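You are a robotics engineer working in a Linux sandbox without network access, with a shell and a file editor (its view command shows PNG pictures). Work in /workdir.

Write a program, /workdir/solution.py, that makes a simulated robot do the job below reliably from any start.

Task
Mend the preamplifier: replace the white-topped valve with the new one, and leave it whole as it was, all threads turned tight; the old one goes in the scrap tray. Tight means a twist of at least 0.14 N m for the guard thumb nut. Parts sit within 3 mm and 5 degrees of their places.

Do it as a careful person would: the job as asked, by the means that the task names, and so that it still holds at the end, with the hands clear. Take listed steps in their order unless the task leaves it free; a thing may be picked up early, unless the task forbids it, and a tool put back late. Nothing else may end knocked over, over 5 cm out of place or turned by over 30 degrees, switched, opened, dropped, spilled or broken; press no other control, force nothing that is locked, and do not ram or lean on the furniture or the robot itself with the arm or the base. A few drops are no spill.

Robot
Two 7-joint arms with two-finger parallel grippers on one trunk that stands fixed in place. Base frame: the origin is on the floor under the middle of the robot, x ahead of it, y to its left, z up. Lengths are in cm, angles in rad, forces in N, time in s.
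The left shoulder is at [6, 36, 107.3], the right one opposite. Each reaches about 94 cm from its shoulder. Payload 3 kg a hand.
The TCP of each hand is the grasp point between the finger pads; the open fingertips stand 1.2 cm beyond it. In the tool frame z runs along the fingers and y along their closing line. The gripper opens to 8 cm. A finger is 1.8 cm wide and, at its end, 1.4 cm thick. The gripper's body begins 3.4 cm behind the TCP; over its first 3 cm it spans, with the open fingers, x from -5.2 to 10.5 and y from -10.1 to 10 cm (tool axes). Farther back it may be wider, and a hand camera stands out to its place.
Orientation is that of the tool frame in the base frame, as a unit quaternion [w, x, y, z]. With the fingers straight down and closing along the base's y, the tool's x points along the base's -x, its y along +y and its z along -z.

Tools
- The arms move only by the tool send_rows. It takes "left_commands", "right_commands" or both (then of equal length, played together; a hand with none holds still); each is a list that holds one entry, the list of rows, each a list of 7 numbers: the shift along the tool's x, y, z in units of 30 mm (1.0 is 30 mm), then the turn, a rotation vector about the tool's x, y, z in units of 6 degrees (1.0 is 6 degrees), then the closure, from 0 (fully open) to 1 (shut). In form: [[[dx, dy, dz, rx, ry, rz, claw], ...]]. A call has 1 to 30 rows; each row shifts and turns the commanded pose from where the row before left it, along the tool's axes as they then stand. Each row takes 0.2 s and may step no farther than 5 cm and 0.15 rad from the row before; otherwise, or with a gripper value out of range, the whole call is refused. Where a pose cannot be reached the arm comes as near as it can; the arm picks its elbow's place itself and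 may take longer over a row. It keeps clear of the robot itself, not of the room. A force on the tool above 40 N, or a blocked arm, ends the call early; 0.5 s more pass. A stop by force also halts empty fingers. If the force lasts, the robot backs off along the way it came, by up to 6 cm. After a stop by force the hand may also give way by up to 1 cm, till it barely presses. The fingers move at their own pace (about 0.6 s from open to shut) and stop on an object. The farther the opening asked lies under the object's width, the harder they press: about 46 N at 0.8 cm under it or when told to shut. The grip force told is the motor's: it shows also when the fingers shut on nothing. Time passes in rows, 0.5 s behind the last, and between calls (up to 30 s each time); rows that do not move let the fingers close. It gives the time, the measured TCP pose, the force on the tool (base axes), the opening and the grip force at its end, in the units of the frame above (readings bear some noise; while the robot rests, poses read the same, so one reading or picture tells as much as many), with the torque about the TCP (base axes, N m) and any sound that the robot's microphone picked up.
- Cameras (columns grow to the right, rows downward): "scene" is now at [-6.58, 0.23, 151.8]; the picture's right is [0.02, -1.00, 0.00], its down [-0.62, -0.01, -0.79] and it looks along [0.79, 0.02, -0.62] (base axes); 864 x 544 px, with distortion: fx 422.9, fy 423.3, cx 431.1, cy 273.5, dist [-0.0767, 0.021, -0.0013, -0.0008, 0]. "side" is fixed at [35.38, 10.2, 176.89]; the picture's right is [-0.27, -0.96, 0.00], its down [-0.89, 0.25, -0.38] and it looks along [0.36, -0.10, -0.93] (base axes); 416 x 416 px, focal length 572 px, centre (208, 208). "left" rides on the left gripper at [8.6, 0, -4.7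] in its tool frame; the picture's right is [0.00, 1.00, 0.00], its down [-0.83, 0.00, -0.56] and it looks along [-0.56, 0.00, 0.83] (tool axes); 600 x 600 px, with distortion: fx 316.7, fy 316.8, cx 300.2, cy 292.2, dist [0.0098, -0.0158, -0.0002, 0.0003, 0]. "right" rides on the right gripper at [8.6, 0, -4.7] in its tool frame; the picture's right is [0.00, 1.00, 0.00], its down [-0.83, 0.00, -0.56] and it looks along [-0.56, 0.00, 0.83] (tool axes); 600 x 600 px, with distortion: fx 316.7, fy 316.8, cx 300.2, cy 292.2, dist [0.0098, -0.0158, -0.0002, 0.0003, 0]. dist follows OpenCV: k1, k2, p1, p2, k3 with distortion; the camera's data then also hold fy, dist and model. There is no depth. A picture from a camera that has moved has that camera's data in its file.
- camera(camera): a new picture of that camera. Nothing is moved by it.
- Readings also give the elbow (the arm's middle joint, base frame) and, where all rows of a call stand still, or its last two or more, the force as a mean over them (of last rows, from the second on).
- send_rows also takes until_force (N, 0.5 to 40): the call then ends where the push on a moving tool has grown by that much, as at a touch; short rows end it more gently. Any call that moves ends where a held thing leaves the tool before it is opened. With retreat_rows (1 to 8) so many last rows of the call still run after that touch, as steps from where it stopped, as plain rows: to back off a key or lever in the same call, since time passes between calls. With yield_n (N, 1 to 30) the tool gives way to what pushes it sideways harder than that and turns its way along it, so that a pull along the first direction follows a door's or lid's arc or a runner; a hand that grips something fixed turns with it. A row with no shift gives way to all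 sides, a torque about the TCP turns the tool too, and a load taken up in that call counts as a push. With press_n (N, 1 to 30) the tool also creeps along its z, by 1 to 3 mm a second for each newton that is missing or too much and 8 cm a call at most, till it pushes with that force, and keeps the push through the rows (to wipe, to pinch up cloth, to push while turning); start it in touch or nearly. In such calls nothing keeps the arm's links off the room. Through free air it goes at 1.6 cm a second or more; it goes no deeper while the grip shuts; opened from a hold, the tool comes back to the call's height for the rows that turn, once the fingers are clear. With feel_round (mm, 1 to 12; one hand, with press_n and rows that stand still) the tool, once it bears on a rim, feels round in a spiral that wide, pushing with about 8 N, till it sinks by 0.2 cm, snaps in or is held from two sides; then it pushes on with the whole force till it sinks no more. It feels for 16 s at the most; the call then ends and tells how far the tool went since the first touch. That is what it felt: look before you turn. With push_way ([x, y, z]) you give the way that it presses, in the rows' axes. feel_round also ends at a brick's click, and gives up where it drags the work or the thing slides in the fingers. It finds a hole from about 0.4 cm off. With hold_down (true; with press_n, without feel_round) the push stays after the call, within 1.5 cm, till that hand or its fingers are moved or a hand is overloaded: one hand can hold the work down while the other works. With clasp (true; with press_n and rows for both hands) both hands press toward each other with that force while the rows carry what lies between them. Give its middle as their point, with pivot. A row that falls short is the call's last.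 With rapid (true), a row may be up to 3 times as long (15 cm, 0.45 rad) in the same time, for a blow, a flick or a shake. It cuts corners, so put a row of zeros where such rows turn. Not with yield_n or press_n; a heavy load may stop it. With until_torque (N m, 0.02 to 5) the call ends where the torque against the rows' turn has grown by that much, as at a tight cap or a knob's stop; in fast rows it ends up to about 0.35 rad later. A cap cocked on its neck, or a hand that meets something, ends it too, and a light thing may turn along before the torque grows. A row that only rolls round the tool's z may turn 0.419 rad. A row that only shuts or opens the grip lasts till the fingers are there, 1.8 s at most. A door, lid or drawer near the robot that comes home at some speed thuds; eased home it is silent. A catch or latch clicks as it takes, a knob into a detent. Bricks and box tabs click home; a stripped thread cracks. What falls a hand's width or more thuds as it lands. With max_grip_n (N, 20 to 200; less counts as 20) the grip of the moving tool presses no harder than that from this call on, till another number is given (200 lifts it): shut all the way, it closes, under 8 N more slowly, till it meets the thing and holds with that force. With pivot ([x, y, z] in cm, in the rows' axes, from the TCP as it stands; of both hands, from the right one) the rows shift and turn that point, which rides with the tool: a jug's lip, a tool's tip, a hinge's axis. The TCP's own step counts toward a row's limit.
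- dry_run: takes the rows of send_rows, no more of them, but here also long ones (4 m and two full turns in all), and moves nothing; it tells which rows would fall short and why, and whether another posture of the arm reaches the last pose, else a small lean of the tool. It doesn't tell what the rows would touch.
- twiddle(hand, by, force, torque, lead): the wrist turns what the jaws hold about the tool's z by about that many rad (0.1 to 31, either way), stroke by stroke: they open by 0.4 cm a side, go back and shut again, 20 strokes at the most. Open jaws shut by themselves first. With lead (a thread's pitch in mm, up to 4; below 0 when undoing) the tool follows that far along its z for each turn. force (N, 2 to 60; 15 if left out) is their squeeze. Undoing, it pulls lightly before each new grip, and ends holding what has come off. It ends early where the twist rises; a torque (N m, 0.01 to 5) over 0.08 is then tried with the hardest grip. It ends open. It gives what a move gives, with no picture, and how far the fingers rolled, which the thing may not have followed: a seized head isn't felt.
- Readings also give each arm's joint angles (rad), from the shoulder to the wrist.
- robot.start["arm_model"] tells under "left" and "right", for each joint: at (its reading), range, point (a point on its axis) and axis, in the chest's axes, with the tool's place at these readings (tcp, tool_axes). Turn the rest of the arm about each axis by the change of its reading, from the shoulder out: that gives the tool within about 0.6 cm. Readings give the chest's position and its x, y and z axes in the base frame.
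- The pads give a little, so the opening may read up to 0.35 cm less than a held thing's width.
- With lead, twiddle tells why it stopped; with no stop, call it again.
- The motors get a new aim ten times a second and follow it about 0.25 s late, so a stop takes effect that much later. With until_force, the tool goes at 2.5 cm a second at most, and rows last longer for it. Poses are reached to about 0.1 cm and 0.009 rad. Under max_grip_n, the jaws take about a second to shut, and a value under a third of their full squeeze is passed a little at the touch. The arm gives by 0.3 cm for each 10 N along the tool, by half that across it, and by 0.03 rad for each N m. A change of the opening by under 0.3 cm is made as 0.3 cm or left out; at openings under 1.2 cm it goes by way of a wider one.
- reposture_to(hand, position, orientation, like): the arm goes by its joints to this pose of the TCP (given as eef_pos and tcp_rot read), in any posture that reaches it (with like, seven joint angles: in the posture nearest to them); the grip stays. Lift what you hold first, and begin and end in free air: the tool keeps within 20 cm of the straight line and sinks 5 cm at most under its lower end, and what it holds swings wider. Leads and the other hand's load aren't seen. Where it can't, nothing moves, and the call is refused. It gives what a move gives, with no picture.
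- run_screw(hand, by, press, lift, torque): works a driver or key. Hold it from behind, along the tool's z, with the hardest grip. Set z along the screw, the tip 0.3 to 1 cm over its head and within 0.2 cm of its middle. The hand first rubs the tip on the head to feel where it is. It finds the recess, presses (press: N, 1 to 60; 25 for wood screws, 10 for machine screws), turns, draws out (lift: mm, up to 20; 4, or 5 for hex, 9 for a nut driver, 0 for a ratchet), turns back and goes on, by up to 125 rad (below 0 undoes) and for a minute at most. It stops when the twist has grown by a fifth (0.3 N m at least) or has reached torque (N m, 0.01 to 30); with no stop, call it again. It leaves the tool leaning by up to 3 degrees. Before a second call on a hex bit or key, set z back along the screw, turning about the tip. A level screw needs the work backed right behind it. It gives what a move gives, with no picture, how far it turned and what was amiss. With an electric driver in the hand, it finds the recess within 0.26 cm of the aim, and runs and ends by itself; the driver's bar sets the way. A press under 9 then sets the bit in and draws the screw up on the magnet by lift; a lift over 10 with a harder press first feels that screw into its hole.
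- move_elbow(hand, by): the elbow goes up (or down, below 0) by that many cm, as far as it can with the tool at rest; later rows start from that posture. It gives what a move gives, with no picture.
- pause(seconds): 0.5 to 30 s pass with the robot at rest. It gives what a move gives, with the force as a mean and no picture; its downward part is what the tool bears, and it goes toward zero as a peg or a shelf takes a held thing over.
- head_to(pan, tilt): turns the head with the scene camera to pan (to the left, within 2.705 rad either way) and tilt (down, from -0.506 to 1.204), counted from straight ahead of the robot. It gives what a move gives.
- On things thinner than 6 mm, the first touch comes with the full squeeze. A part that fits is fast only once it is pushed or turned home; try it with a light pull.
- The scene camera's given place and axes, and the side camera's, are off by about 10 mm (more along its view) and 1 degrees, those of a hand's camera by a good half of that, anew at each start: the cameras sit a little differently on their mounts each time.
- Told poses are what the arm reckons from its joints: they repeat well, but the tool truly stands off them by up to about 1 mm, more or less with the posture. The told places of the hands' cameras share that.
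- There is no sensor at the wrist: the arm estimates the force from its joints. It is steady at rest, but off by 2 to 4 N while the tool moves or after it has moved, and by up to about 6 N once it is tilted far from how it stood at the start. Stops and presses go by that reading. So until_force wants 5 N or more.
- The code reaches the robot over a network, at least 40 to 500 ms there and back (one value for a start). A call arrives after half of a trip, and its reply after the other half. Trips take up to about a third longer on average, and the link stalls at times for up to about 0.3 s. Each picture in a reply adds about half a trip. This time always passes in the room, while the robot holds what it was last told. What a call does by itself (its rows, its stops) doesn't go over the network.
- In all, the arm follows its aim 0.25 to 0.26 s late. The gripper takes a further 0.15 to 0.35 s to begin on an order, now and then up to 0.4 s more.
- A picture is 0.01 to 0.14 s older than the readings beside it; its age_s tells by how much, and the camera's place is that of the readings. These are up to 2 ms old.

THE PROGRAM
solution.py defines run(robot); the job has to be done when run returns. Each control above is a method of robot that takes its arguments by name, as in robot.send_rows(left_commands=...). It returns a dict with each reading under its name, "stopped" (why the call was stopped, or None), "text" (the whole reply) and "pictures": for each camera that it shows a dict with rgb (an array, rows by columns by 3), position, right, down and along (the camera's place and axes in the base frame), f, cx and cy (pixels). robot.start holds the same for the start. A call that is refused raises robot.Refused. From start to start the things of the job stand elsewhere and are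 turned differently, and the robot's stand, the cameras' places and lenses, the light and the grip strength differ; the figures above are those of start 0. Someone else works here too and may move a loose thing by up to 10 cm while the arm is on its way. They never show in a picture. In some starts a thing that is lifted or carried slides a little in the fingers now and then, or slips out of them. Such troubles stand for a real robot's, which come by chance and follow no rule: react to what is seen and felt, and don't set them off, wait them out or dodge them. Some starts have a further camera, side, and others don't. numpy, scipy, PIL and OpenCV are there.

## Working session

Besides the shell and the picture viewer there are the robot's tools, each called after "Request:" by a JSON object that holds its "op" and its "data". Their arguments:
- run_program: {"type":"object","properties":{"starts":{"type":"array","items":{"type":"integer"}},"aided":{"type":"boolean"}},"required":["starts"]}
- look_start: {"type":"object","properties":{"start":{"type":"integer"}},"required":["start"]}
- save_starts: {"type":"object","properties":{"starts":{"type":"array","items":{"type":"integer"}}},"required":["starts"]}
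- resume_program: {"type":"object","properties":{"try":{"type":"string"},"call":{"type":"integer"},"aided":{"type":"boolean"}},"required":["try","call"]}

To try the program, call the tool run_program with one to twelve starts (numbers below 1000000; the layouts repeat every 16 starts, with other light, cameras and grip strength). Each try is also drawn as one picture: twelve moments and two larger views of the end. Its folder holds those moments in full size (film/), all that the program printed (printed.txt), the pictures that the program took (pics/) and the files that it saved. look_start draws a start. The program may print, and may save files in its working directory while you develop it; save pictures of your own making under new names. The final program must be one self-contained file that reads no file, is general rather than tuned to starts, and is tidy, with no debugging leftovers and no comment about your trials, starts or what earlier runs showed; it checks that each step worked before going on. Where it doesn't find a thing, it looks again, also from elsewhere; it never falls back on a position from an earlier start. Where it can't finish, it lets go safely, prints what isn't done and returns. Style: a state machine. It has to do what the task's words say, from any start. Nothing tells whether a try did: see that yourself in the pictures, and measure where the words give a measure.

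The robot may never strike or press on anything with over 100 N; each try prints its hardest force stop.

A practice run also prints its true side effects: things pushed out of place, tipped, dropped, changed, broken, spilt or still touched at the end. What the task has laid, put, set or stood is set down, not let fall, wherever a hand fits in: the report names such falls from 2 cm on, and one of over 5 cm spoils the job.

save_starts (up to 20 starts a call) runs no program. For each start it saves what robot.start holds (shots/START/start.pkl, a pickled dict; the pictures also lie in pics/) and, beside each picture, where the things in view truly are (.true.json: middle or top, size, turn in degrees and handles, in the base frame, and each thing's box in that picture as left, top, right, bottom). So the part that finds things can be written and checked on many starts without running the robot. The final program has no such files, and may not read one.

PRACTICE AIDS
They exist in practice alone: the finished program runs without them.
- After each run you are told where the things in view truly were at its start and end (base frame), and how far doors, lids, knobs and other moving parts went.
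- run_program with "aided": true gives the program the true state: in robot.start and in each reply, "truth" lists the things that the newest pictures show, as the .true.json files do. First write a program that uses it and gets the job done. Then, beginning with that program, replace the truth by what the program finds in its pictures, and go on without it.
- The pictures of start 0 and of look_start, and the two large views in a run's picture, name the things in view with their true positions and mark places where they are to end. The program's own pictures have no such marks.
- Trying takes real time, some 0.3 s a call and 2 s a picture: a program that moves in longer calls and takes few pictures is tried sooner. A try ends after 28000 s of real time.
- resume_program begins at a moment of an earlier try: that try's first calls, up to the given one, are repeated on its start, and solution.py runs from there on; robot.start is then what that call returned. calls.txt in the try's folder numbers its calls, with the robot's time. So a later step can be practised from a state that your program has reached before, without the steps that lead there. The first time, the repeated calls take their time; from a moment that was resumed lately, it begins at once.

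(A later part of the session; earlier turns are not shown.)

```bash
cd /workdir && sed -n 1,290p src/60_job.py
```

```text
# ---------------------------------------------------------------- the job


def crosswise(z, pitch, roll=0.0, short=0.2, flip=0, cost=0.0, slack=0.8):
    """A grip from above across a lying valve, z along it.

    The hand leans to the pins by `pitch`; unless it is flipped round, its camera is on the dome's side.
    """
    T = frame((0, 0, z), EZ, -EY, EX) @ turn(EX, roll) @ turn(EY, pitch) @ turn(EZ, flip) @ shift(z=-short)
    return Grip(T, 2.75, cost, slack)


def astride(z, pitch, roll, spin, cost=0.0):
    """The slightly parted fingertips set on a lying valve: one on either side of its top or, spun round, both along it."""
    over = np.sqrt((1.53 if z < 3.4 else 1.39) ** 2 - (0.7 * np.cos(np.radians(spin))) ** 2)
    T = crosswise(z, 0, roll, short=over).pose @ turn(EY, pitch) @ shift(0.9 * np.sign(pitch), 0, -1.2) @ turn(EZ, spin)
    return Grip(T, 1.4, cost + abs(roll) / 15 + abs(pitch) / 100, 0.0)


def bearings_on(kind, points):
    """Ways to set the fingertips, side by side, on points on top of a part as it rests."""
    return [Grip(inv(kind.rest) @ pose(point) @ turn(EZ, yaw) @ turn(EY, lean) @ DOWN @ shift(0.9 * np.sign(lean), 0, -1.2),
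                 0.4, abs(lean) / 60 + np.linalg.norm(point[:2]) / 10, 0.0)
            for point, yaw, lean in itertools.product(points, range(0, 360, 15), (-20, 0, 20, 40))]


def upending(z, width, spin, lie, taking, putting):
    """A grip across a round part that has toppled by `lie` degrees. The hand takes it at one lean and sets it down at
    another, which turns it by about a quarter; it settles by itself for what is left of that."""
    T = shift(z=z) @ turn(EZ, spin) @ turn(EY, taking - lie) @ DOWN @ shift(0.2, 0, -0.66)
    return Grip(T, width, rest=turn(EY, lie + putting - taking) @ turn(EZ, -spin) @ shift(z=-z))


NUT_GRIPS = from_above(1.6, 2.05)
PLATE_GRIPS = from_above(1.35, 4.36, (90, 270))
SHIELD_GRIPS = from_above(6.2, 3.85) + from_above(7.5, 3.85, cost=0.6)
VALVE_GRIPS = from_above(6.1, 2.75, range(0, 360, 10))
VALVE_BY_TOP = from_above(6.1, 2.75, [180])[0]
VALVE_BY_BASE = Grip(frame((-0.5, 0, 2.4), -EZ, EY, EX), 3.08, 1.0)
VALVE_CROSSWISE = [crosswise(z, pitch, flip=flip, cost=cost + 0.1 * abs(z - 5.9) + 0.3 * (slack < 1), slack=slack)
                   for z in (5.3, 5.9, 6.7) for slack in (1.8, 0.8)
                   for pitch, flip, cost in ((-12, 0, 0.0), (0, 0, 0.1), (-46, 180, 0.4))]
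PINCHES = [Pinch(VALVE, 2.9, (-2.4, 0, 1.65), (2.8, 0, 1.43), (0, 180), roll=20),
           Pinch(NUT, 2.05, (0, 0, 1.0), (0, 0, 1.0), range(0, 360, 3), roll=15),
           Pinch(UPTURNED_NUT, 2.05, (0, 0, 0.6), (0, 0, 0.6), range(0, 360, 3), roll=15),
           Pinch(LYING_NUT, 2.05, (0.1, 0, 1.05), (0.1, 0, 1.05), (0, 180), roll=20, skew=18),
           Pinch(LYING_NUT, 1.5, (-0.1, 0, 1.05), (-0.1, 0, 1.05), (90, 270), roll=12, skew=12),
           Pinch(PLATE, 4.36, (0, -5, 0.6), (0, 5, 0.6), (90, 270)),
           Pinch(SHIELD, 3.85, (0, 0, 3), (0, 0, 7.5), range(0, 360, 3)),
           Pinch(LYING_SHIELD, 3.85, (-3.2, 0, 1.92), (3.2, 0, 1.92), (0, 180), roll=20)]
BEARINGS = {VALVE: [astride(z, *angles, max(0, 2.8 - z)) for z in (1.9, 2.3, 2.8, 4.4, 6.2)
                    for angles in itertools.product(range(-42, 49, 3), range(-18, 19, 6), (0, 180))]
            + [astride(5.2, 0, roll, spin, 2.0) for roll in (-22, -11, 0, 11, 22) for spin in (90, 270)],
            NUT: bearings_on(NUT, [(0, 0, 1.51)]), UPTURNED_NUT: bearings_on(UPTURNED_NUT, [(0, 0, 1.51)]),
            LYING_NUT: bearings_on(LYING_NUT, [(0.1, 0, 2.1)]),
            PLATE: bearings_on(PLATE, lattice([0], (-2.5, 2.5, -5, 5), [0.98])),
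            LYING_SHIELD: bearings_on(LYING_SHIELD, lattice((0, -2.5, 2.5), [0], [3.84]))}
UPENDING = {LYING_NUT: [upending(0.95, 2.05, 0, 90, 52, -20), upending(0.95, 2.05, 180, -90, -20, 52)],
            UPTURNED_NUT: [upending(0.5, 2.05, spin, 180, *leans) for spin in range(0, 360, 30) for leans in ((52, -20), (-20, 52))],
            LYING_SHIELD: [upending(7, 3.85, 0, 90, 46, -44), upending(7, 3.85, 180, -90, -20, 70)]}

ON_STUD = Socket(0.6)
OVER_STUDS = Socket(2.1, (0, 0.7, -0.7, 1.4, -1.4))
OVER_VALVE = Socket(8.4)
INTO_SOCKET = Socket(1.4, (0, 14, -14))
INTO_HOLDER = Socket(1.4)
THREAD, PITCH_MM, TIGHT = 0.5, 0.8, 0.22


class State(Enum):
    SURVEY = "find the parts"
    STAND_VALVE = "stand the new valve in the holder"
    UNDO_NUTS = "undo the thumb nuts"
    LIFT_PLATE = "take off the guard plate"
    LIFT_SHIELD = "take off the shield"
    SCRAP_VALVE = "put the old valve in the scrap tray"
    FIT_VALVE = "fit the new valve"
    FIT_SHIELD = "put the shield back"
    FIT_PLATE = "put the guard plate back"
    TIGHTEN_NUTS = "tighten the thumb nuts"
    INSPECT = "check the work"
    DONE = "done"


class Job(Worker):
    """The state machine. Each state's method does what is still missing of its step and names the next state."""

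    def __init__(self, robot):
        self.amp, self.tray, self.holder = Part("preamplifier", AMP), Part("scrap tray", TRAY), Part("holder", HOLDER)
        self.new, self.old = Part("new valve", VALVE), Part("old valve", VALVE, self.amp, shift(z=4.6))
        self.shield = Part("shield", SHIELD, self.amp, shift(z=CHASSIS_TOP))
        self.plate = Part("guard plate", PLATE, self.amp, shift(z=13.42))
        self.nuts = [Part(f"{name} nut", NUT, self.amp, shift(0, y, 14.4)) for name, y in (("left", STUD_Y), ("right", -STUD_Y))]
        self.fast, self.refused = set(), robot.Refused
        super().__init__(robot, [self.amp, self.tray, self.holder, self.new, self.old, self.shield, self.plate, *self.nuts])

    def run(self, state=State.SURVEY):
        visits, trouble = Counter(), None
        while state is not State.DONE:
            visits[state] += 1
            self.room.whim = 0.12 * max(0, visits[state] - 3)
            if visits[state] > 15:
                break
            try:
                if trouble:
                    self.recover(state, trouble)
                state, trouble = getattr(self, state.name.lower())(), None
            except (Trouble, self.refused) as error:
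                print(f"Trying to {state.value}: {error}")
                trouble = error
        self.finish(state)

    def seats(self, part):
        """Where a part may come to sit when it falls straight down."""
        if part in self.nuts:
            return [(self.amp, raised(part.seat, THREAD))] if self.plate.parent is self.amp else []
        if part in (self.old, self.new):
            taken = [valve.parent for valve in (self.old, self.new)]
            return [seat for seat in ((self.amp, self.old.seat), (self.holder, IN_HOLDER)) if seat[0] not in taken]
        return [(self.amp, part.seat)]

    def recover(self, state, trouble):
        """Gets the hands free and finds out where things are now."""
        for arm in self.arms:
            with suppress(Replan):
                self.check_hold(arm)
            if not self.room.load(arm) and arm.claw == 1:
                arm.jaws(max(arm.gap + 1.8, 3.9))
        self.back_out()
        if state is State.SURVEY or isinstance(trouble, Replan) and not any(part.lost for part in self.room.parts):
            return
        self.try_each(self.put_in_seat, self.put_on_bench)
        fallen = [part for part in self.room.parts if part.lost and part.dropped]
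        views = [view for part in fallen for view in self.look_below(part, self.seats(part))]
        self.holder.kind = FULL_HOLDER if self.riders(self.holder) else HOLDER
        self.take_stock(self.amp.pose[:3, 3], views)
        for part in fallen:
            if part.dropped and part.known:
                self.seek(self.look_below(part, ()) or views, part, 4, 0.38)

    def try_each(self, *steps):
        for arm, step in itertools.product(self.arms, steps):
            with suppress(Trouble, self.refused):
                self.back_out()
                step(arm)
        self.back_out()

    def finish(self, state):
        """Sets down whatever is held, clears the hands and tells what is left to do."""
        with suppress(Trouble, self.refused):
            self.try_each(self.put_in_seat, self.put_on_bench, self.put_on_bench, self.lower_load, self.go_home)
        left = [step.value for step in itertools.dropwhile(lambda step: step is not state, State)][:-1]
        print("Not done: " + "; ".join(left) if left else "The preamplifier is mended.")

    def put_in_seat(self, arm):
        """Stands a valve that is held by its top in the holder or the socket."""
        part = self.room.load(arm)
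        upright = part and part.kind is VALVE and self.grips[part].pose[2, 2] < -0.99
        for base, local in self.seats(part)[::-1] if upright else ():
            goal = self.best_goal(part, all_round(base.pose @ local, 15 if base is self.holder else 360), 4)
            if base.known and goal is not None:
                return self.let_go(part, base, self.feel_in(part, base, inv(base.pose) @ goal, INTO_HOLDER), 5)

    def put_on_bench(self, arm):
        if self.room.load(arm):
            self.set_aside(self.room.load(arm))

    def lower_load(self, arm):
        part = self.room.load(arm)
        if part and self.room.inset(part.middle) > 2 and arm.feel(raised(arm.pose, self.room.height - arm.pose[2, 3]), 0.4):
            self.let_go(part, None, None, 6)

    # ------------------------------------------------------------ finding the parts

    def pair(self, arm, T):
        views = []
        for y in (-2.5, 2.5):
            self.travel(arm, T @ shift(y=y))
            views.append(arm.picture())
        return views

    def find_amp(self):
        """Finds the bench and the preamplifier on it, roughly. Gives the arm that saw it and its pictures."""
        for arm, y in zip(self.arms * 2, (18, -12, 42, -40)):
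            pair = self.pair(arm, pose((50, y, 120)) @ turn(EY, -15) @ DOWN)
            with suppress(Trouble):
                self.room.chart([pair], pair)
                if self.seek(pair, self.amp):
                    return arm, pair
        raise Trouble("the preamplifier is not in sight")

    def calibrate(self, views, spread):
        """Learns from views all round the preamplifier how their camera sits on the hand, and where that truly is."""
        camera = views[0].camera
        for _ in range(3):
            bodies = [part.body for part in (self.amp, *self.riders(self.amp))]
            move, support = fit(views, bodies, self.amp.pose, (0.6, 0.6, spread, 0, 0, 1.5), camera=camera)
            self.amp.pose = move @ self.amp.pose
            if support > 0.48:
                return
            camera.fix = np.eye(4)
        raise Trouble("the views of the preamplifier do not agree")

    def survey(self):
        for part in self.room.parts:
            part.lost = part.parent is None
        first, pair = self.find_amp()
        pairs, rounds, heights = [pair], [], []
        for arm in (first, self.other(first)):
            aside = min(27, arm.side_room - 17.5 - arm.side * self.amp.pose[1, 3]) * arm.side
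            pairs.append(self.pair(arm, pose(self.amp.pose[:3, 3] + (-9, aside, 29)) @ turn(EY, -10) @ DOWN))
            views = [view for pair in pairs for view in pair if view.camera is arm.camera]
            for yaw, tilt, roll, far in ((0, 25, 0, 23), (70, 0, 0, 18), (0, 0, -20, 23), (-70, 0, 0, 18), (-130, 0, 0, 23)):
                views.append(self.gaze(arm, carry(self.amp.pose, (1, 0, 9)), yaw * arm.side, far, tilt, roll * arm.side))
            rounds.append([view for view in views if view])
            self.calibrate(rounds[-1], 0.6)
            heights.append(self.amp.pose[2, 3])
        self.amp.local[2, 3] = np.mean(heights)
        for views in rounds[::-1]:
            self.calibrate(views, 0)
        views = rounds[0] + rounds[1]
        self.room.chart(pairs, views, np.mean(heights))
        self.take_stock(self.amp.pose[:3, 3], [pair[0] for pair in pairs[1:]] + views[5:9:2])
        self.need(*self.room.parts)
        self.room.chart(pairs, views, np.mean(heights))
        return State.STAND_VALVE

    # ------------------------------------------------------------ the valves

    def pick_up(self, part):
        """Gets a part that lies about into a hand by any grip. One that is hemmed in has to be drawn out first."""
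        self.need(part)
        pinches = [pinch for pinch in PINCHES if pinch.kind is part.kind.level]
        for arm in sorted(self.arms, key=lambda arm: np.linalg.norm(arm.shoulder - part.middle)):
            if part.parent or self.take(part, self.roomiest(arm, part, pinches), arms=[arm], lifts=(3, 0)):
                return
        self.drag(part, [grip for pinch in pinches for grip in pinch.samples], BEARINGS.get(part.kind.level, []))
        raise Replan(f"the {part.name} had to be drawn out")

    def set_aside(self, part):
        self.park(part, [(self.tray.middle, 15), (self.holder.middle, 9)])

    def hand_over(self, valve, grip):
        """Passes a valve from one hand to the other: one holds its top and the other its base."""
        giver, taker = valve.parent, self.other(valve.parent)
        upper = taker if grip is VALVE_BY_TOP else giver
        valve.pose = giver.pose @ inv(self.grips[valve].pose) if grip is VALVE_BY_TOP else valve.pose
        if grip is VALVE_BY_BASE:
            valve.local = valve.local @ turn(EZ, heading(inv(valve.local)[:3, 0]))
        places = lattice(np.arange(-16, 5, 4), np.arange(-28, 13, 4), (12, 18, 24)) + self.amp.pose[:3, 3]
        meetings = np.concatenate([pose(places) @ turn(EY, -lean) @ turn(EX, -tilt * upper.side) @ turn(EZ, 90 * upper.side)
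                                   for lean in (0, 25) for tilt in (35, 50)])
        inset = self.room.inset(meetings[:, :3, 3])
        rating = np.clip(inset, -2, 3) / 4 - (meetings[:, 2, 3] - self.room.height) / 25
        rating[gaps([(VALVE.shapes, np.eye(4))], meetings, self.room.obstacles(giver, self.arms))[0] < 3] = -np.inf
        for arm, T, gap in ((giver, inv(valve.local) @ shift(z=-6), grip.opening), (giver, inv(valve.local), giver.gap),
                            (taker, grip.pose @ shift(z=-7), grip.opening), (taker, grip.pose, grip.opening)):
            usable = rating > -np.inf
            if usable.any():
                rating[usable] += self.room.ease(arm, meetings[usable] @ T, gap, 0, [valve, *self.arms]) / 2
        if rating.max() == -np.inf:
            raise Trouble("the hands can't meet")
        self.travel(giver, meetings[rating.argmax()] @ inv(valve.local))
        taker.jaws(grip.opening)
        self.travel(taker, valve.pose @ grip.pose @ shift(z=-7), alone=False)
        self.look(giver)
        taker.settle(valve.pose @ grip.pose @ shift(z=-7))
        self.way_out = taker, taker.pose[:3, 3]
        taker.creep(valve.pose @ grip.pose)
        opening = self.grips[valve].opening
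        self.close_on(taker, valve, grip)
        giver.jaws(opening)
        self.way_out = giver, carry(giver.pose, (0, 0, -6))
        self.back_out()
        self.look(taker)

    def into_holder(self, goals):
        self.holder.kind = HOLDER
        goal = self.best_goal(self.new, goals, 4)
        if goal is None:
            self.set_aside(self.new)
            raise Replan("the holder can't be reached with that grip")
        goal = self.feel_in(self.new, self.holder, inv(self.holder.pose) @ goal, INTO_HOLDER)
        self.let_go(self.new, self.holder, goal, 5)
        self.holder.kind = FULL_HOLDER

    def lay_handier(self, valve, ways):
        """Picks up an awkwardly lying valve anyhow and lays it down to suit one of the ways (an arm and its grips)."""
        self.pick_up(valve)
        self.park(valve, [(self.holder.middle, 9)], lambda goals: self.suit(valve, goals, ways) - np.abs(goals[:, 1, 2]) / 2)
```

```bash
cd /workdir && sed -n 291,550p src/60_job.py
```

```text
    def stand_valve(self):
        valve, seats = self.new, all_round(self.holder.pose @ IN_HOLDER)
        if valve.parent in (self.holder, self.amp):
            return State.UNDO_NUTS
        self.need(valve, self.holder)
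        placer = self.nearest_arm(self.holder.middle)
        fitting = self.rate(placer, valve, seats, VALVE_CROSSWISE, 4).max(1) > -np.inf
        ways = [(placer, list(itertools.compress(VALVE_CROSSWISE, fitting))), (self.other(placer), [VALVE_BY_BASE])]
        if valve.parent and not self.holds(valve, (*VALVE_CROSSWISE, VALVE_BY_BASE, VALVE_BY_TOP)):
            self.lay_handier(valve, ways)
        if not any(self.take(valve, grips, seats if arm is placer else (), [arm]) for arm, grips in ways):
            self.lay_handier(valve, ways)
            return State.STAND_VALVE
        if self.has_slid(valve) > 0.7 and self.grips[valve] is not VALVE_BY_TOP:
            self.lay_handier(valve, ways)
            return State.STAND_VALVE
        if self.grips[valve] is VALVE_BY_BASE:
            self.hand_over(valve, VALVE_BY_TOP)
        self.into_holder(all_round(self.holder.pose @ IN_HOLDER))
        return State.UNDO_NUTS

    def scrap_valve(self):
        valve, taker = self.old, self.nearest_arm(self.tray.middle)
        if valve.parent is self.tray or valve.lost:
            if self.tray_is_filled():
                valve.attach(self.tray)
                self.room.parts[:] = [part for part in self.room.parts if part is not valve]
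                return State.FIT_VALVE
            self.drop(valve)
            self.room.parts[:] = dict.fromkeys([*self.room.parts, valve])
            raise Trouble("the old valve is not in the tray")
        self.need(self.tray)
        if not (self.take(valve, VALVE_GRIPS, arms=[self.other(taker)], lifts=(5, 0)) if valve.parent
                else self.take(valve, [VALVE_BY_BASE])):
            raise Trouble("no grip suits the old valve")
        if self.grips[valve] is not VALVE_BY_BASE:
            self.hand_over(valve, VALVE_BY_BASE)
        arm, goal = valve.parent, self.place_in_tray(valve)
        if goal is None:
            raise Trouble("the tray can't be reached")
        local = inv(self.tray.pose) @ goal
        self.travel(arm, raised(goal @ inv(valve.local), 5))
        self.review(arm, self.tray)
        arm.settle(raised(self.tray.pose @ local @ inv(valve.local), 5))
        self.way_out = arm, arm.pose[:3, 3]
        arm.creep(self.tray.pose @ local @ inv(valve.local))
        self.let_go(valve, self.tray, None, 8)
        self.room.parts.remove(valve)
        return State.SCRAP_VALVE

    def place_in_tray(self, valve):
        """The lowest pose within the tray's walls at which the fingers can open over its rim."""
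        low, high = np.array([(-1.3, -0.9, 2.9, -30, -10, -30), (1.3, 0.9, 5.2, 30, 25, 30)])
        rows = np.vstack([[(0, 0, z, 0, dip, 0) for z in np.arange(3.0, 4.0, 0.1) for dip in (4, 8, 12)],
                          np.random.default_rng(0).uniform(low, high, (2500, 6))])
        places = np.array([shift(x, y, z) @ turn(EZ, yaw) @ turn(EY, 90 + dip) @ turn(EZ, roll) @ shift(z=-4.1)
                           for x, y, z, yaw, dip, roll in rows])
        P = places[:, :3, :3] @ VALVE.skin.T + places[:, :3, 3:]
        fingers = carry(inv(valve.local), skin(finger_shapes(VALVE_BY_BASE.opening), 9))
        inside = ((np.abs(P[:, :2]).max(2) < TRAY_INSIDE[:2] - 0.35).all(1) & (P[:, 2].min(1) > TRAY_INSIDE[2] + 0.5)
                  & ((places[:, 2, :3] @ fingers.T).min(1) + places[:, 2, 3] > TRAY_RIM + 0.35))
        costs = (np.abs(rows - (0, 0, 0, 0, 12, 0)) @ (0.1, 0.3, 2.0, 0.01, 0.03, 0.01))[inside]
        goals = np.concatenate([self.tray.pose @ turn(EZ, yaw) @ places[inside] for yaw in (0, 180)])
        return self.best_goal(valve, goals, 4, np.tile(costs, 2))

    def tray_is_filled(self):
        """Whether something covers a good part of the tray's red floor."""
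        arm = self.nearest_arm(self.tray.middle)
        for yaw in (0, 50 * arm.side):
            view = self.gaze(arm, self.tray.middle, yaw, 20)
            if view:
                self.review(arm, self.tray, view)
                floor = carry(self.tray.pose, lattice(np.linspace(-5, 5, 21), np.linspace(-2.5, 2.5, 11), [2.0]))
                if view.tint("red", floor[view.shows(floor)]).mean() < 0.87:
                    return True
        return False

    def find_stripe(self, arm):
        """Looks round the valve in the holder till two views agree on its stripe, and turns its model's -x side to that."""
        valve, yaws, sightings = self.new, [yaw * arm.side for yaw in (0, 75, -75, -135, 130, 35, -40)], []
        for _ in range(12):
            view = yaws and self.gaze(arm, carry(valve.pose, (0, 0, 3)), yaws.pop(0), 17)
            if not view:
                continue
            T, support = self.measure([self.review(arm, self.holder, view)], valve, 0.1)
            if support > 0.25:
                valve.pose = T
            angle, square = stripe(view, valve.pose, self.room.bodies([valve]))
            if angle is None:
                continue
            angle, yaw = angle + heading(valve.pose[:3, 0]) - 180, heading(-arm.pose[:3, 0])
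            agreeing = [(a, s) for a, s, y in sightings if abs(wrap(a - angle)) < 14 and abs(wrap(y - yaw)) > 12]
            if agreeing:
                weights = np.array([(s - 0.4) ** 3 for _, s in [(angle, square), *agreeing]])
                angle += weights @ [0, *(wrap(a - angle) for a, _ in agreeing)] / weights.sum()
                valve.pose = valve.pose @ turn(EZ, angle - heading(valve.pose[:3, 0]))
                return True
            sightings.append((angle, square, yaw))
            yaws[:0] = [angle] if abs(wrap(angle - yaw)) > 20 else [yaw - 22 * np.sign(wrap(yaw - angle) or 1)]
        return False

    def fit_valve(self):
        valve, seat = self.new, self.old.seat
        if valve in self.fast:
            return State.FIT_SHIELD
        if valve.parent is self.amp and not self.take(valve, VALVE_GRIPS):
            raise Trouble("the loose valve can't be reached")
        if valve.parent in self.arms:
            self.into_holder(all_round(self.holder.pose @ IN_HOLDER))
        if valve.parent is not self.holder:
            return State.STAND_VALVE
        found = self.find_stripe(self.nearest_arm(valve.middle))
        if not (found and self.take(valve, VALVE_GRIPS, [self.amp.pose @ seat])):
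            goals = [valve.pose @ turn(EZ, yaw) for yaw in (-135, -90, 90, 135, 180)]
            if not self.take(valve, VALVE_GRIPS, goals):
                raise Trouble("no grip suits the valve in the holder")
            self.into_holder(goals)
            return State.FIT_VALVE
        self.holder.kind = HOLDER
        goal = self.feel_in(valve, self.amp, seat, INTO_SOCKET)
        self.snap_home(valve, (27, 30))
        self.fast.add(valve)
        self.let_go(valve, self.amp, goal, 5)
        return State.FIT_SHIELD

    # ------------------------------------------------------------ the guard

    def is_aside(self, part):
        flat = part.parent is None and part.known and not part.kind.propped
        return flat and part.pose[2, 3] - part.kind.rest[2, 3] < self.room.height + 0.3

    def reach_for_nut(self, nut):
        choice = self.choose(nut, NUT_GRIPS, joint_room=1.5)
        if choice is None:
            raise Trouble(f"the {nut.name} can't be reached")
        self.reach_for(choice[0], nut, choice[1])
        return choice

    def undo_nuts(self):
        for nut in self.nuts:
            if nut.parent is self.amp:
                arm, grip = self.reach_for_nut(nut)
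                if not any("come off" in arm.twiddle(by=-12.5, force=20, torque=0.5, lead=-PITCH_MM)["text"] for _ in range(6)):
                    raise Trouble(f"the {nut.name} does not come off")
                nut.pose = arm.pose @ inv(grip.pose)
                self.close_on(arm, nut, grip)
                self.lift(arm, 3)
            self.take_off(nut, NUT_GRIPS, 3)
        return State.LIFT_PLATE

    def take_off(self, part, grips, lift):
        if not self.is_aside(part):
            if part.parent is None:
                self.pick_up(part)
            elif not self.take(part, grips, lifts=(lift, 0)):
                raise Trouble(f"the {part.name} can't be reached")
            self.set_aside(part)

    def lift_plate(self):
        self.take_off(self.plate, PLATE_GRIPS, 4)
        return State.LIFT_SHIELD

    def lift_shield(self):
        self.take_off(self.shield, SHIELD_GRIPS, 10)
        return State.SCRAP_VALVE

    def rearrange(self, part, grips):
        """Lays a part down anew, so that it can be taken by one of the grips; one that has toppled is turned over."""
        if not self.take(part, UPENDING.get(part.kind, []), lifts=(3, 0)):
            self.pick_up(part)
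        grips = UPENDING.get(part.kind, grips)
        ways = [(self.nearest_arm(self.amp.middle), grips[::1 + len(grips) // 7])]
        self.park(part, [(self.holder.middle, 6)], lambda goals: self.suit(part, goals, ways))

    def put_back(self, part, grips, seats, socket, joint_room=0.45):
        """Fetches a part and lowers it onto the first of the lists of seats that can be reached. It stays in the hand."""
        for locals_ in seats if part.kind is part.kinds[0] else ():
            goals = [self.amp.pose @ local for local in locals_]
            if self.take(part, grips, goals, lifts=(4, socket.depth + 2)) and self.holds(part, grips):
                goal = self.best_goal(part, goals, socket.depth + 2, 0.0, joint_room)
                if goal is not None:
                    return self.feel_in(part, self.amp, inv(self.amp.pose) @ goal, socket)
        self.rearrange(part, grips)
        raise Replan(f"the {part.name} had to be laid down anew")

    def fit_shield(self):
        shield = self.shield
        if shield not in self.fast:
            if shield.parent is self.amp:
                self.take(shield, SHIELD_GRIPS, lifts=(10, 0))
            goal = self.put_back(shield, SHIELD_GRIPS, ([shield.seat], all_round(shield.seat, 45)), OVER_VALVE)
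            self.snap_home(shield, (18, 27, 30))
            self.fast.add(shield)
            self.let_go(shield, self.amp, goal, 4.5)
        return State.FIT_PLATE

    def fit_plate(self):
        plate = self.plate
        if plate.parent is not self.amp:
            goal = self.put_back(plate, PLATE_GRIPS, ([plate.seat], all_round(plate.seat, 180)), OVER_STUDS)
            self.let_go(plate, self.amp, goal, 4)
        return State.TIGHTEN_NUTS

    def proves_tight(self, arm):
        """Turns the nut between the fingers slowly with the hardest grip; a tight one resists almost at once."""
        arm.jaws(0)
        stopped = arm.play(path(arm.pose, arm.pose @ turn(EZ, 22), degrees=0.8)[0], until_torque=TIGHT)
        arm.jaws(NUT_GRIPS[0].opening)
        return bool(stopped) and "torque" in stopped

    def tighten_nuts(self):
        for nut in self.nuts[::-1]:
            if nut in self.fast:
                continue
            if nut.parent is self.amp:
                arm = self.reach_for_nut(nut)[0]
            else:
                self.put_back(nut, NUT_GRIPS, [all_round(raised(nut.seat, THREAD), 30)], ON_STUD, 1.5)
                arm = nut.parent
                if self.has_slid(nut) > 0.3:
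                    hand = nut.pose @ self.grips[nut].pose
                    arm.jaws(self.grips[nut].opening)
                    arm.move(hand)
            nut.attach(self.amp, self.amp.pose @ nut.seat)
            for done in range(6):
                reply = arm.twiddle(by=12.5 if done < 3 else 6, force=35, torque=TIGHT, lead=PITCH_MM)
                if (reply["stopped"] or done > 2) and self.proves_tight(arm):
                    break
            else:
                raise Trouble(f"the {nut.name} does not come tight")
            self.fast.add(nut)
            self.back_out()
        return State.INSPECT

    def inspect(self):
        """Looks at the finished guard from two sides: each of its parts has to sit as low as it did."""
        arm = self.nearest_arm(self.amp.middle)
        views = list(filter(None, [self.gaze(arm, carry(self.amp.pose, (0, 0, 13)), yaw, 17, 20) for yaw in (-25, 25)]))
        for view in views[-1:]:
            self.review(arm, self.amp, view)
        for part in (self.plate, *self.nuts) if views else ():
            move, support = fit(views, [part.body], part.pose, (0.1, 0.1, 0.3, 0, 0, 0), self.room.bodies([part]))
            self.seen(part, move, support)
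            if support < 0.3 or move[2, 3] > 0.35:
                self.fast.discard(part)
                print(f"The {part.name} does not look seated.")
                return State.TIGHTEN_NUTS
        return State.DONE

    def seen(self, part, move, support):
        pass


def run(robot):
    Job(robot).run()
```

```bash
cd /workdir && cat dev/hooks.py && grep -l "left the tool\|slipped out" runs/0[2-3]*/log.txt | while read f; do if ! grep -q INJECT $f; then echo $f; grep -h "left the tool\|slipped out" $f | cut -c1-200 | head -4; fi; done
```

```text
# ======== dev hooks: logging against the truth, state dumps for resuming
import os, pickle, time, traceback, glob, json
np.set_printoptions(suppress=True, precision=2, linewidth=200)
_log = open("log.txt", "w", buffering=1)
_J, _N, _CPU = [None], [0], [time.process_time()]
TRUE = {"guard plate": ("guard plate", .49), "shield": ("valve shield", 4.33), "left nut": ("guard thumb nut", .75), "right nut": ("guard thumb nut", .75),
        "new valve": ("valve", 4.1), "old valve": ("white-topped valve", 4.1), "holder": ("valve holder", 1.), "scrap tray": ("scrap tray", 1.2)}
def log(*a):
    t = _J[0].arms[0].readings["time_s"] if _J[0] else 0
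    print(f"[{_N[0]} {t:.0f}s]", *a, file=_log)
def terr(part, T=None, frame_=None):
    if part.name not in TRUE: return ""
    name, z = TRUE[part.name]; T = part.pose if T is None else T; c = carry(T, (0, 0, z))
    ts = [t for t in _J[0].arms[0].readings.get("truth", []) if t["name"] == name and "centre" in t]
    if not ts: return ""
    t = min(ts, key=lambda t: np.linalg.norm(t["centre"] - c)); e = c - t["centre"]
    return f"ERR {e if frame_ is None else e @ frame_[:3, :3]} yaw {heading(T[:3, 0]):.1f}/{t['yaw']} tilt {between(T[:3, 2], EZ):.1f}/{t['tilt']}"
def wrap_(cls, name, after=None, before=None):
    f = getattr(cls, name)
    def g(self, *a, **k):
        if before: before(self, *a, **k)
        r = f(self, *a, **k)
        if after: after(self, r, *a, **k)
        return r
    setattr(cls, name, g)
def _call(self, r, tool, **k):
    _N[0] += 1
    extra = [l[:200] for l in r["text"].split("\n") if l.strip() and not l.startswith(("stops so far", "left_", "right_", "chest", "head", "time_s", "truth", "left joints", "right joints"))]
    if tool == "camera": extra = []
    if tool == "twiddle" or "until_torque" in k: extra.append(f"STOPPED={r['stopped']}")
    extra = [e.split("; the commanded")[0].replace("the force on the tool changed by as much as was asked", "TOUCH").replace(f" ({self.name} hand)", "") for e in extra]
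    if any(w in e for e in extra for w in ("leant", "blocked", "heard", "left the tool")): log("  NOTE", *extra)
    opts = {a: b for a, b in k.items() if not a.endswith("commands") and a not in ("hand", "camera", "position", "orientation", "like")}
    rows = k.get(self.name + "_commands", [[]])[0]
    cpu = time.process_time() - _CPU[0]; _CPU[0] += cpu
    log(f"    {self.name[0]} {tool} {len(rows) or ''} {opts or ''} p={self.pose[:3, 3]} yaw={heading(-self.pose[:3, 0]):.1f} lean={between(self.pose[:3, 2], -EZ):.1f} F={self.reading('ft_force')} Mz={self.reading('moment')[2]:.2f} gap={self.gap} q={self.reading('joint angles')} cpu={cpu:.1f}", *extra)
wrap_(Arm, "call", _call)
def _pre(s, poses, **o): s._pred = s.trace(poses, s.reading("joint angles"))[0] if len(poses) > 7 and not o else None
def _post(s, r, poses, **o):
    if s._pred is not None and not r:
        q = s.reading("joint angles"); e = s.chain.forward(np.array([q, s._pred]))[1][:, 3, 1]
        if np.abs(q - s._pred).max() > 0.25 or abs(e[0] - e[1]) > 2 or s.side * e[0] > s.elbow_room + 1: log(f"  PRED {s.name} dq={q - s._pred} elbow {e} room {s.elbow_room:.0f}")
wrap_(Arm, "play", _post, _pre)
wrap_(Worker, "measure", lambda s, r, views, part, *a, **k: log(f"  measure {part.name} sup={r[1]:.2f} d={r[0][:3, 3] - part.pose[:3, 3]} at {r[0][:3, 3]} {heading(r[0][:3, 0]):.2f}", terr(part, r[0])))
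wrap_(Worker, "confirm", lambda s, r, views, part, *a, **k: r is False and log(f"  NOT CONFIRMED {part.name}"))
wrap_(Worker, "seek", lambda s, r, views, part, *a, **k: log(f"  seek {part.name} {r}", *(([k for k, v in KINDS.items() if v is part.kind][0], part.pose[:3, 3], terr(part)) if r else ())))
wrap_(Worker, "slide", lambda s, r, arm, part, view: log(f"  {'SLIDE' if r.any() else 'hold'} {part.name} move={r} belief", terr(part, None, arm.pose)))
wrap_(Worker, "sink", lambda s, r, part, goal, w: log(f"  sink {part.name} {r} off={(part.pose[:3, 3] - goal[:3, 3])} yaw={heading((inv(goal) @ part.pose)[:3, 0]):.2f}"))
wrap_(Worker, "vantage", lambda s, r, arm, part: apart(r, arm.pose)[0] > 0.1 and log(f"  vantage {part.name} {(r[:3, 3] - arm.pose[:3, 3])}"))
wrap_(Room, "wriggle", lambda s, r, arm: log(f"  WRIGGLE {arm.name} {apart(arm.pose, r[-1])}"))
wrap_(Arm, "press", lambda s, r, force, rows, *a, **o: o and log(f"  felt round {s.readings['text'].split('first touch: ')[-1][:22].split(chr(10))[0]}"))
wrap_(Worker, "choose", lambda s, r, part, *a, **k: log(f"  choose {part.name}", r and (r[0].name, r[1].pose[:3, 3], r[1].pose[:3, 2])))
wrap_(Worker, "let_go", before=lambda s, part, parent, T, lift: log(f"  let go {part.name} {part.pose[:3, 3]}", None if T is None else T[:3, 3]))
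wrap_(Job, "calibrate", lambda s, r, views, sp: log(f"  calibrated n={len(views)} amp {s.amp.pose[:3, 3]} {heading(s.amp.pose[:3, 0]):.2f} fix {views[0].camera.fix[:3, 3]} {np.degrees(rotvec(views[0].camera.fix))}", terr(s.shield)))
wrap_(Job, "find_stripe", lambda s, r, arm: log(f"  stripe {r}", terr(s.new)))
wrap_(Job, "recover", before=lambda s, state, trouble: log(f"TROUBLE {state.name}: {trouble}"))
wrap_(Job, "seen", before=lambda s, part, move, sup: log(f"  inspect {part.name} sup={sup:.2f} move={move[:3, 3]}"))
wrap_(Job, "proves_tight", lambda s, r, arm: log(f"  proves_tight {r}"))
wrap_(Job, "tray_is_filled", lambda s, r: log(f"  tray filled {r}"))
wrap_(Worker, "look_below", lambda s, r, part, seats: log(f"  look_below {part.name} -> {part.parent and part.parent.name}", [(t["centre"], t["yaw"], t["tilt"]) for t in s.arms[0].readings.get("truth", []) if t["name"] == TRUE[part.name][0]]))
_stripe = stripe
def stripe(view, T, others):
    r = _stripe(view, T, others); log(f"  stripe? cam yaw {heading(-view.hand[:3, 0]):.0f}", r[0] and f"{wrap(r[0] + heading(T[:3, 0]) - 180):.1f} facing {r[1]:.2f}"); return r
KINDS = {**{k: v for k, v in globals().items() if isinstance(v, Kind)}, **{f"PROPPED{i}_{n}": k for i, ks in enumerate(PROPPED.values()) for n, k in enumerate(ks)}}
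GRIPS_ = lambda: {f"{k}": v for k, v in globals().items() if isinstance(v, Grip)}
def dump(s, state, **more):
    ref = lambda p: None if p is None else p.name
    parts = [s.amp, s.tray, s.holder, s.new, s.old, s.shield, s.plate, *s.nuts]
    d = dict(state=state, parts={p.name: (ref(p.parent), p.local, p.lost, [k for k, v in KINDS.items() if v is p.kind][0], p in s.room.parts, p in s.fast, p.dropped) for p in parts},
             room=(s.room.height, s.room.corners, s.room.wood, s.room.clutter), cams=[(a.camera.fix, a.camera.wood, a.claw) for a in s.arms], model=s.arms[0].readings["arm_model"],
             grips={p.name: tuple(g) for p, g in s.grips.items()}, call=_N[0])
    if more: d.update(more); d["room"] = (*d["room"][:2], d["room"][2].astype(np.float32), d["room"][3].astype(np.float32))
    pickle.dump(d, open(f"{'view' if more else 'state'}_{_N[0]:04d}.pkl", "wb"))
def _pic(arm, v):
    p = dict(arm.readings["pictures"][arm.name]); p["rgb"] = cv2.imencode(".png", np.ascontiguousarray(p["rgb"]))[1]
    dump(_J[0], "", pic=p, arm=arm.name, readings={k: v for k, v in arm.readings.items() if k != "pictures"})
wrap_(Arm, "picture", _pic)
for st in list(State)[:-1]:
    wrap_(Job, st.name.lower(), before=lambda s, st=st: (log(f"STATE {st.name}"), dump(s, st.name)))
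_INJ = eval(open("/workdir/dev/inject.txt").read()); _done = set(); _follow = Arm.follow; _state = [None]; _rng = np.random.default_rng(int(time.time() * 1000) % 2**31)
def follow(s, poses):
    part = _J[0].room.load(s)
    if part and (_state[0], part.name) not in _done and len(poses) > 6:
        _done.add((_state[0], part.name))
        if _rng.random() < _INJ.get(part.name.split()[-1], 0):
            k = int(_rng.integers(1, len(poses) - 4)); _follow(s, poses[:k])
            s.claw = 1 - (s.gap + 1.2) / 8; s.play(poses[k:k + 4]); log(f"INJECT drop {part.name} near {part.middle - _J[0].amp.pose[:3, 3]}"); s.jaws(0)
            raise Trouble("injected drop")
    _follow(s, poses)
Arm.follow = follow
for st in list(State)[:-1]:
    wrap_(Job, st.name.lower(), before=lambda s, st=st: _state.__setitem__(0, st))
wrap_(Worker, "drag", before=lambda s, part, *a: log(f"  DRAG {part.name} at {part.middle - s.amp.pose[:3, 3]}"))
def restore(robot, d):
    j = Job(robot); parts = {p.name: p for p in j.room.parts}; things = {**parts, **{a.name: a for a in j.arms}, None: None}
    for n, (parent, local, lost, kind, there, tight, *dropped) in d["parts"].items():
        p = parts[n]; p.parent, p.local, p.lost, p.kind = things[parent], local, lost, KINDS[kind]
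        if not there: j.room.parts.remove(p)
        if tight: j.fast.add(p)
        p.dropped = any(dropped)
    j.room.height, j.room.corners, j.room.wood, j.room.clutter = d["room"]
    for arm in j.arms: arm.elbow_room = max(abs(arm.shoulder[1]) + 9, (arm.side * j.room.corners[:, 1]).max() - 9.5)
    for a, c in zip(j.arms, d["cams"]): a.camera.fix, a.camera.wood, a.claw = c
    j.grips = {parts[n]: next((v for v in GRIPS_().values() if np.allclose(v.pose, g[0])), Grip(*g)) for n, g in d["grips"].items()}
    return j
def run(robot):
    try:
        if "arm_model" not in robot.start or robot.start["time_s"] > 1:
            for line in open("/workdir/dev/resume.txt").read().strip().split("\n"):
                run_, call, *code = line.split(" ", 2); folder = glob.glob(f"/workdir/runs/{run_}*")[0]
                when = [float(l.split()[1]) for l in open(folder + "/calls.txt") if l.split()[0] == call][0]
                if abs(when - robot.start["time_s"]) < 0.11: break
            d = pickle.load(open(f"{folder}/state_{int(call):04d}.pkl", "rb"))
            robot.start["arm_model"] = d["model"]; _N[0] = d["call"]
            _J[0] = j = restore(robot, d)
            if code: exec(open("/workdir/dev/" + code[0]).read(), {**globals(), "j": j})
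            j.run(State[d["state"]])
        else:
            _J[0] = Job(robot); _J[0].run()
    except Exception:
        traceback.print_exc(file=_log); raise
runs/021_start5/log.txt
[101 358s]     l send_rows 10  p=[71.06 15.58 99.25] yaw=18.6 lean=1.4 F=[ 0.7 -0.9 -1. ] gap=0.95 q=[0.27 0.48 0.03 1.6  0.01 1.06 0.62] cpu=0.0 stops so far: 1 stopped in row 10 (left hand): the hel
[101 358s] TROUBLE UNDO_NUTS: the left arm was stopped: stopped in row 10 (left hand): the held thing left the tool; the commanded pose is now the measured one
runs/028_start40/log.txt
[177 720s]   NOTE stopped in row 10: the held thing left the tool
[177 720s]     l send_rows 19  p=[ 62.86  16.41 114.83] yaw=25.2 lean=0.6 F=[1.  1.  0.9] Mz=0.15 gap=2.52 q=[ 0.04  0.14  0.32  1.7  -0.04  1.32  0.8 ] cpu=0.1 stopped in row 10: the held thing left 
[177 720s] TROUBLE LIFT_SHIELD: the left arm was stopped: stopped in row 10 (left hand): the held thing left the tool; the commanded pose is now the measured one
runs/028_start42/log.txt
[90 183s]   NOTE stopped in row 11: the held thing left the tool
[90 183s]     l send_rows 13  p=[67.46 35.23 89.6 ] yaw=-1.4 lean=20.6 F=[-0.8 -0.4  1.6] Mz=-0.20 gap=0.0 q=[-0.3   0.64  0.37  1.61 -0.15  1.29  0.09] cpu=0.1 stopped in row 11: the held thing left 
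[90 183s] TROUBLE STAND_VALVE: the left arm was stopped: stopped in row 11 (left hand): the held thing left the tool; the commanded pose is now the measured one
runs/030_start44/log.txt
[104 610s]   NOTE stopped in row 8: the held thing left the tool
[104 610s]     l send_rows 10  p=[76.08 10.01 96.68] yaw=-90.0 lean=0.3 F=[ 0.7 -1.2 -1. ] Mz=0.00 gap=3.32 q=[ 0.16  0.77  0.29  1.23 -0.21  1.19 -1.12] cpu=0.0 stopped in row 8: the held thing left 
[104 610s] TROUBLE LIFT_PLATE: the left arm was stopped: stopped in row 8 (left hand): the held thing left the tool; the commanded pose is now the measured one
runs/030_start51/log.txt
[229 877s]   NOTE stopped in row 3: the held thing left the tool
[229 877s]     l send_rows 3  p=[74.58 -1.99 85.39] yaw=60.5 lean=0.1 F=[-0.6 -0.1 -0.7] Mz=0.03 gap=0.0 q=[ 0.48  1.05  0.05  0.98 -0.05  1.11  1.58] cpu=0.0 stopped in row 3: the held thing left the
[229 877s] TROUBLE TIGHTEN_NUTS: the left arm was stopped: stopped in row 3 (left hand): the held thing left the tool; the commanded pose is now the measured one
runs/031_start51/log.txt
[341 1250s]   NOTE heard: thud stopped in row 10: the held thing left the tool
[341 1250s]     l send_rows 16  p=[ 76.25  26.28 100.04] yaw=-134.7 lean=0.2 F=[-1.7  0.1  0. ] Mz=-0.02 gap=0.0 q=[-0.15  0.6   0.37  1.44 -0.23  1.16 -2.09] cpu=0.5 heard: thud stopped in row 10: th
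[341 1250s] TROUBLE TIGHTEN_NUTS: the left arm was stopped: stopped in row 10 (left hand): the held thing left the tool; the commanded pose is now the measured one
runs/038_start58/log.txt
[229 802s]   NOTE stopped in row 4: the held thing left the tool
[229 802s]     l send_rows 18  p=[71.02 35.79 94.8 ] yaw=-20.6 lean=0.3 F=[-0.5  1.9 -1.7] Mz=0.09 gap=0.0 q=[-0.41  0.48  0.47  1.78 -0.27  0.94 -0.18] cpu=0.3 stopped in row 4: the held thing left t
[229 802s] TROUBLE FIT_PLATE: the left arm was stopped: stopped in row 4 (left hand): the held thing left the tool; the commanded pose is now the measured one
runs/038_start61/log.txt
[253 857s]   NOTE heard: thud stopped in row 6: the held thing left the tool
[253 857s]     l send_rows 12  p=[ 67.45   5.4  100.35] yaw=47.5 lean=0.3 F=[-0.2  1.4  0. ] Mz=-0.06 gap=0.0 q=[ 0.16  0.51  0.37  1.56 -0.2   1.1   1.41] cpu=0.3 heard: thud stopped in row 6: the he
[253 857s] TROUBLE TIGHTEN_NUTS: the left arm was stopped: stopped in row 6 (left hand): the held thing left the tool; the commanded pose is now the measured one
runs/038_start65/log.txt
[110 585s]   NOTE stopped in row 3: the held thing left the tool
[110 585s]     l send_rows 3  p=[66.13 20.1  98.8 ] yaw=-90.0 lean=0.5 F=[ 1.   1.8 -1.1] Mz=-0.11 gap=3.33 q=[ 0.07  0.31  0.2   1.89 -0.07  0.95 -1.27] cpu=0.0 stopped in row 3: the held thing left 
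[110 585s] TROUBLE LIFT_PLATE: the left arm was stopped: stopped in row 3 (left hand): the held thing left the tool; the commanded pose is now the measured one
```

```bash
cd /workdir && cat dev/off.py; ls runs | tail -30
```

```text
"""offline harness: exec sources + hooks' restore with a fake robot"""
import glob, pickle, os, sys
_src = "".join(open(f).read() for f in sorted(glob.glob("/workdir/src/*.py")))
exec(compile(_src, "/tmp/_src.py", "exec")); open("/tmp/_src.py", "w").write(_src)
np.set_printoptions(suppress=True, precision=2, linewidth=200)
KINDS = {**{k: v for k, v in globals().items() if isinstance(v, Kind)}, **{f"PROPPED{i}_{n}": k for i, ks in enumerate(PROPPED.values()) for n, k in enumerate(ks)}}
GRIPS_ = lambda: {f"{k}": v for k, v in globals().items() if isinstance(v, Grip)}
_h = open("/workdir/dev/hooks.py").read()
exec(_h[_h.index("def restore("):_h.index("def run(robot)")])
class Fake:
    class Refused(Exception): pass
    def __init__(s, n): s.start = pickle.load(open(f"/workdir/shots/{n % 16}/start.pkl", "rb"))
def load(path, n=None):
    n = int(path.split("start")[1].split("/")[0]) if n is None else n
    j = restore(Fake(n), pickle.load(open(path, "rb")))
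    for a in j.arms: put(a, a.home, a.home_joints)
    return j
def put(a, T, q):
    x, y, z, w = Rotation.from_matrix(T[:3, :3]).as_quat()
    a.readings.update({f"{a.name}_eef_pos": T[:3, 3], f"{a.name}_tcp_rot": [w, x, y, z], f"{a.name}_joint angles": q})
def why(j, arm, poses, gap, lift, spare=()):
    poses = np.array(poses)
    d = np.linalg.norm(poses[:, :3, 3] - 21 * poses[:, :3, 2] - arm.shoulder, axis=1)
    hand, fingers = j.room.clearance(arm, poses, gap, spare=spare)
    up = j.room.clearance(arm, raised(poses, lift), gap, spare=spare)[0]
    room, fore = arm.reach(poses, lift)
    print(np.column_stack([d, hand, fingers, up, room, j.room.forearm_room(arm, fore)]))
def top(j, out="/tmp/top.png", extra=()):
    im = np.full((900, 1500, 3), 255, np.uint8); f = lambda P: np.stack([750 - P[:, 1] * 10, 900 - (P[:, 0] - 35) * 10], 1).astype(int)
    for u, v in f(j.room.wood): cv2.circle(im, (u, v), 2, (200, 220, 235), -1)
    cv2.rectangle(im, *f(j.room.corners).tolist(), (0, 0, 0))
    for (u, v), z in sorted(zip(f(j.room.clutter).tolist(), j.room.clutter[:, 2]), key=lambda t: -t[1]): cv2.circle(im, (u, v), 2, (int(min(255, (z - 80) * 8)), 0, int(max(0, 255 - (z - 80) * 8))), -1)
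    for p in [p for p in j.room.parts if p.placed]:
        for u, v in f(carry(p.pose, p.kind.skin)): cv2.circle(im, (u, v), 1, (0, 150, 0), -1)
    for P in extra:
        for u, v in f(P): cv2.circle(im, (u, v), 1, (255, 160, 0), -1)
    cv2.imwrite(out, im)
def at(run, call, masked=True):
    """job and view at a picture of a run"""
    path = glob.glob(f"/workdir/runs/{run}*/view_{call:04d}.pkl")[0]; d = pickle.load(open(path, "rb")); j = load(path)
    j.arms[0].readings.update(d["readings"]); arm = j.arms[d["arm"] == "right"]
    v = View({**d["pic"], "rgb": cv2.imdecode(d["pic"]["rgb"], 1)}, arm.camera, arm.pose, arm.gap)
    v.masks.append(j.other(arm).body)
    if masked: v.masks += [p.body for p in j.room.parts if p.parent in j.arms]
    if j.room.corners is not None: v.sort_colours(j.room.wood, j.room.bodies())
    return j, arm, v
def calls(run): return sorted(int(f[-8:-4]) for f in glob.glob(f"/workdir/runs/{run}*/view_*.pkl"))
exec(open("/workdir/dev/ds.py").read())
def logged(run, call):
    """job at the last state dump up to a call, arms as the log has them"""
    import re
    d = glob.glob(f"/workdir/runs/{run}*")[0]
    f = max((f for f in glob.glob(d + "/state_*") + glob.glob(d + "/view_*") if int(f[-8:-4]) <= call), key=lambda f: (int(f[-8:-4]), "state" in f)); j = load(f)
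    for l in open(d + "/log.txt"):
        m = re.match(r"\[(\d+) \d+s\]     ([lr]) .* p=\[(.*?)\].* gap=(\S+) q=\[(.*?)\]", l)
        if m and int(m[1]) <= call:
            a = j.arms[m[2] == "r"]; q = np.array(m[5].split(), float); T = a.chain.forward(q[None])[0][0]; T[:3, 3] = np.array(m[3].split(), float)
            put(a, T, q); a.readings[f"{a.name}_finger_gap"] = float(m[4])
    return j
032_start48
033_start54
034_start54
035_start54
036_start48
037_start48
038_start56
038_start57
038_start58
038_start59
038_start60
038_start61
038_start62
038_start63
038_start64
038_start65
038_start66
038_start70
039_start71
039_start72
039_start73
039_start74
039_start75
039_start76
039_start77
039_start78
039_start79
039_start80
039_start82
039_start86
```

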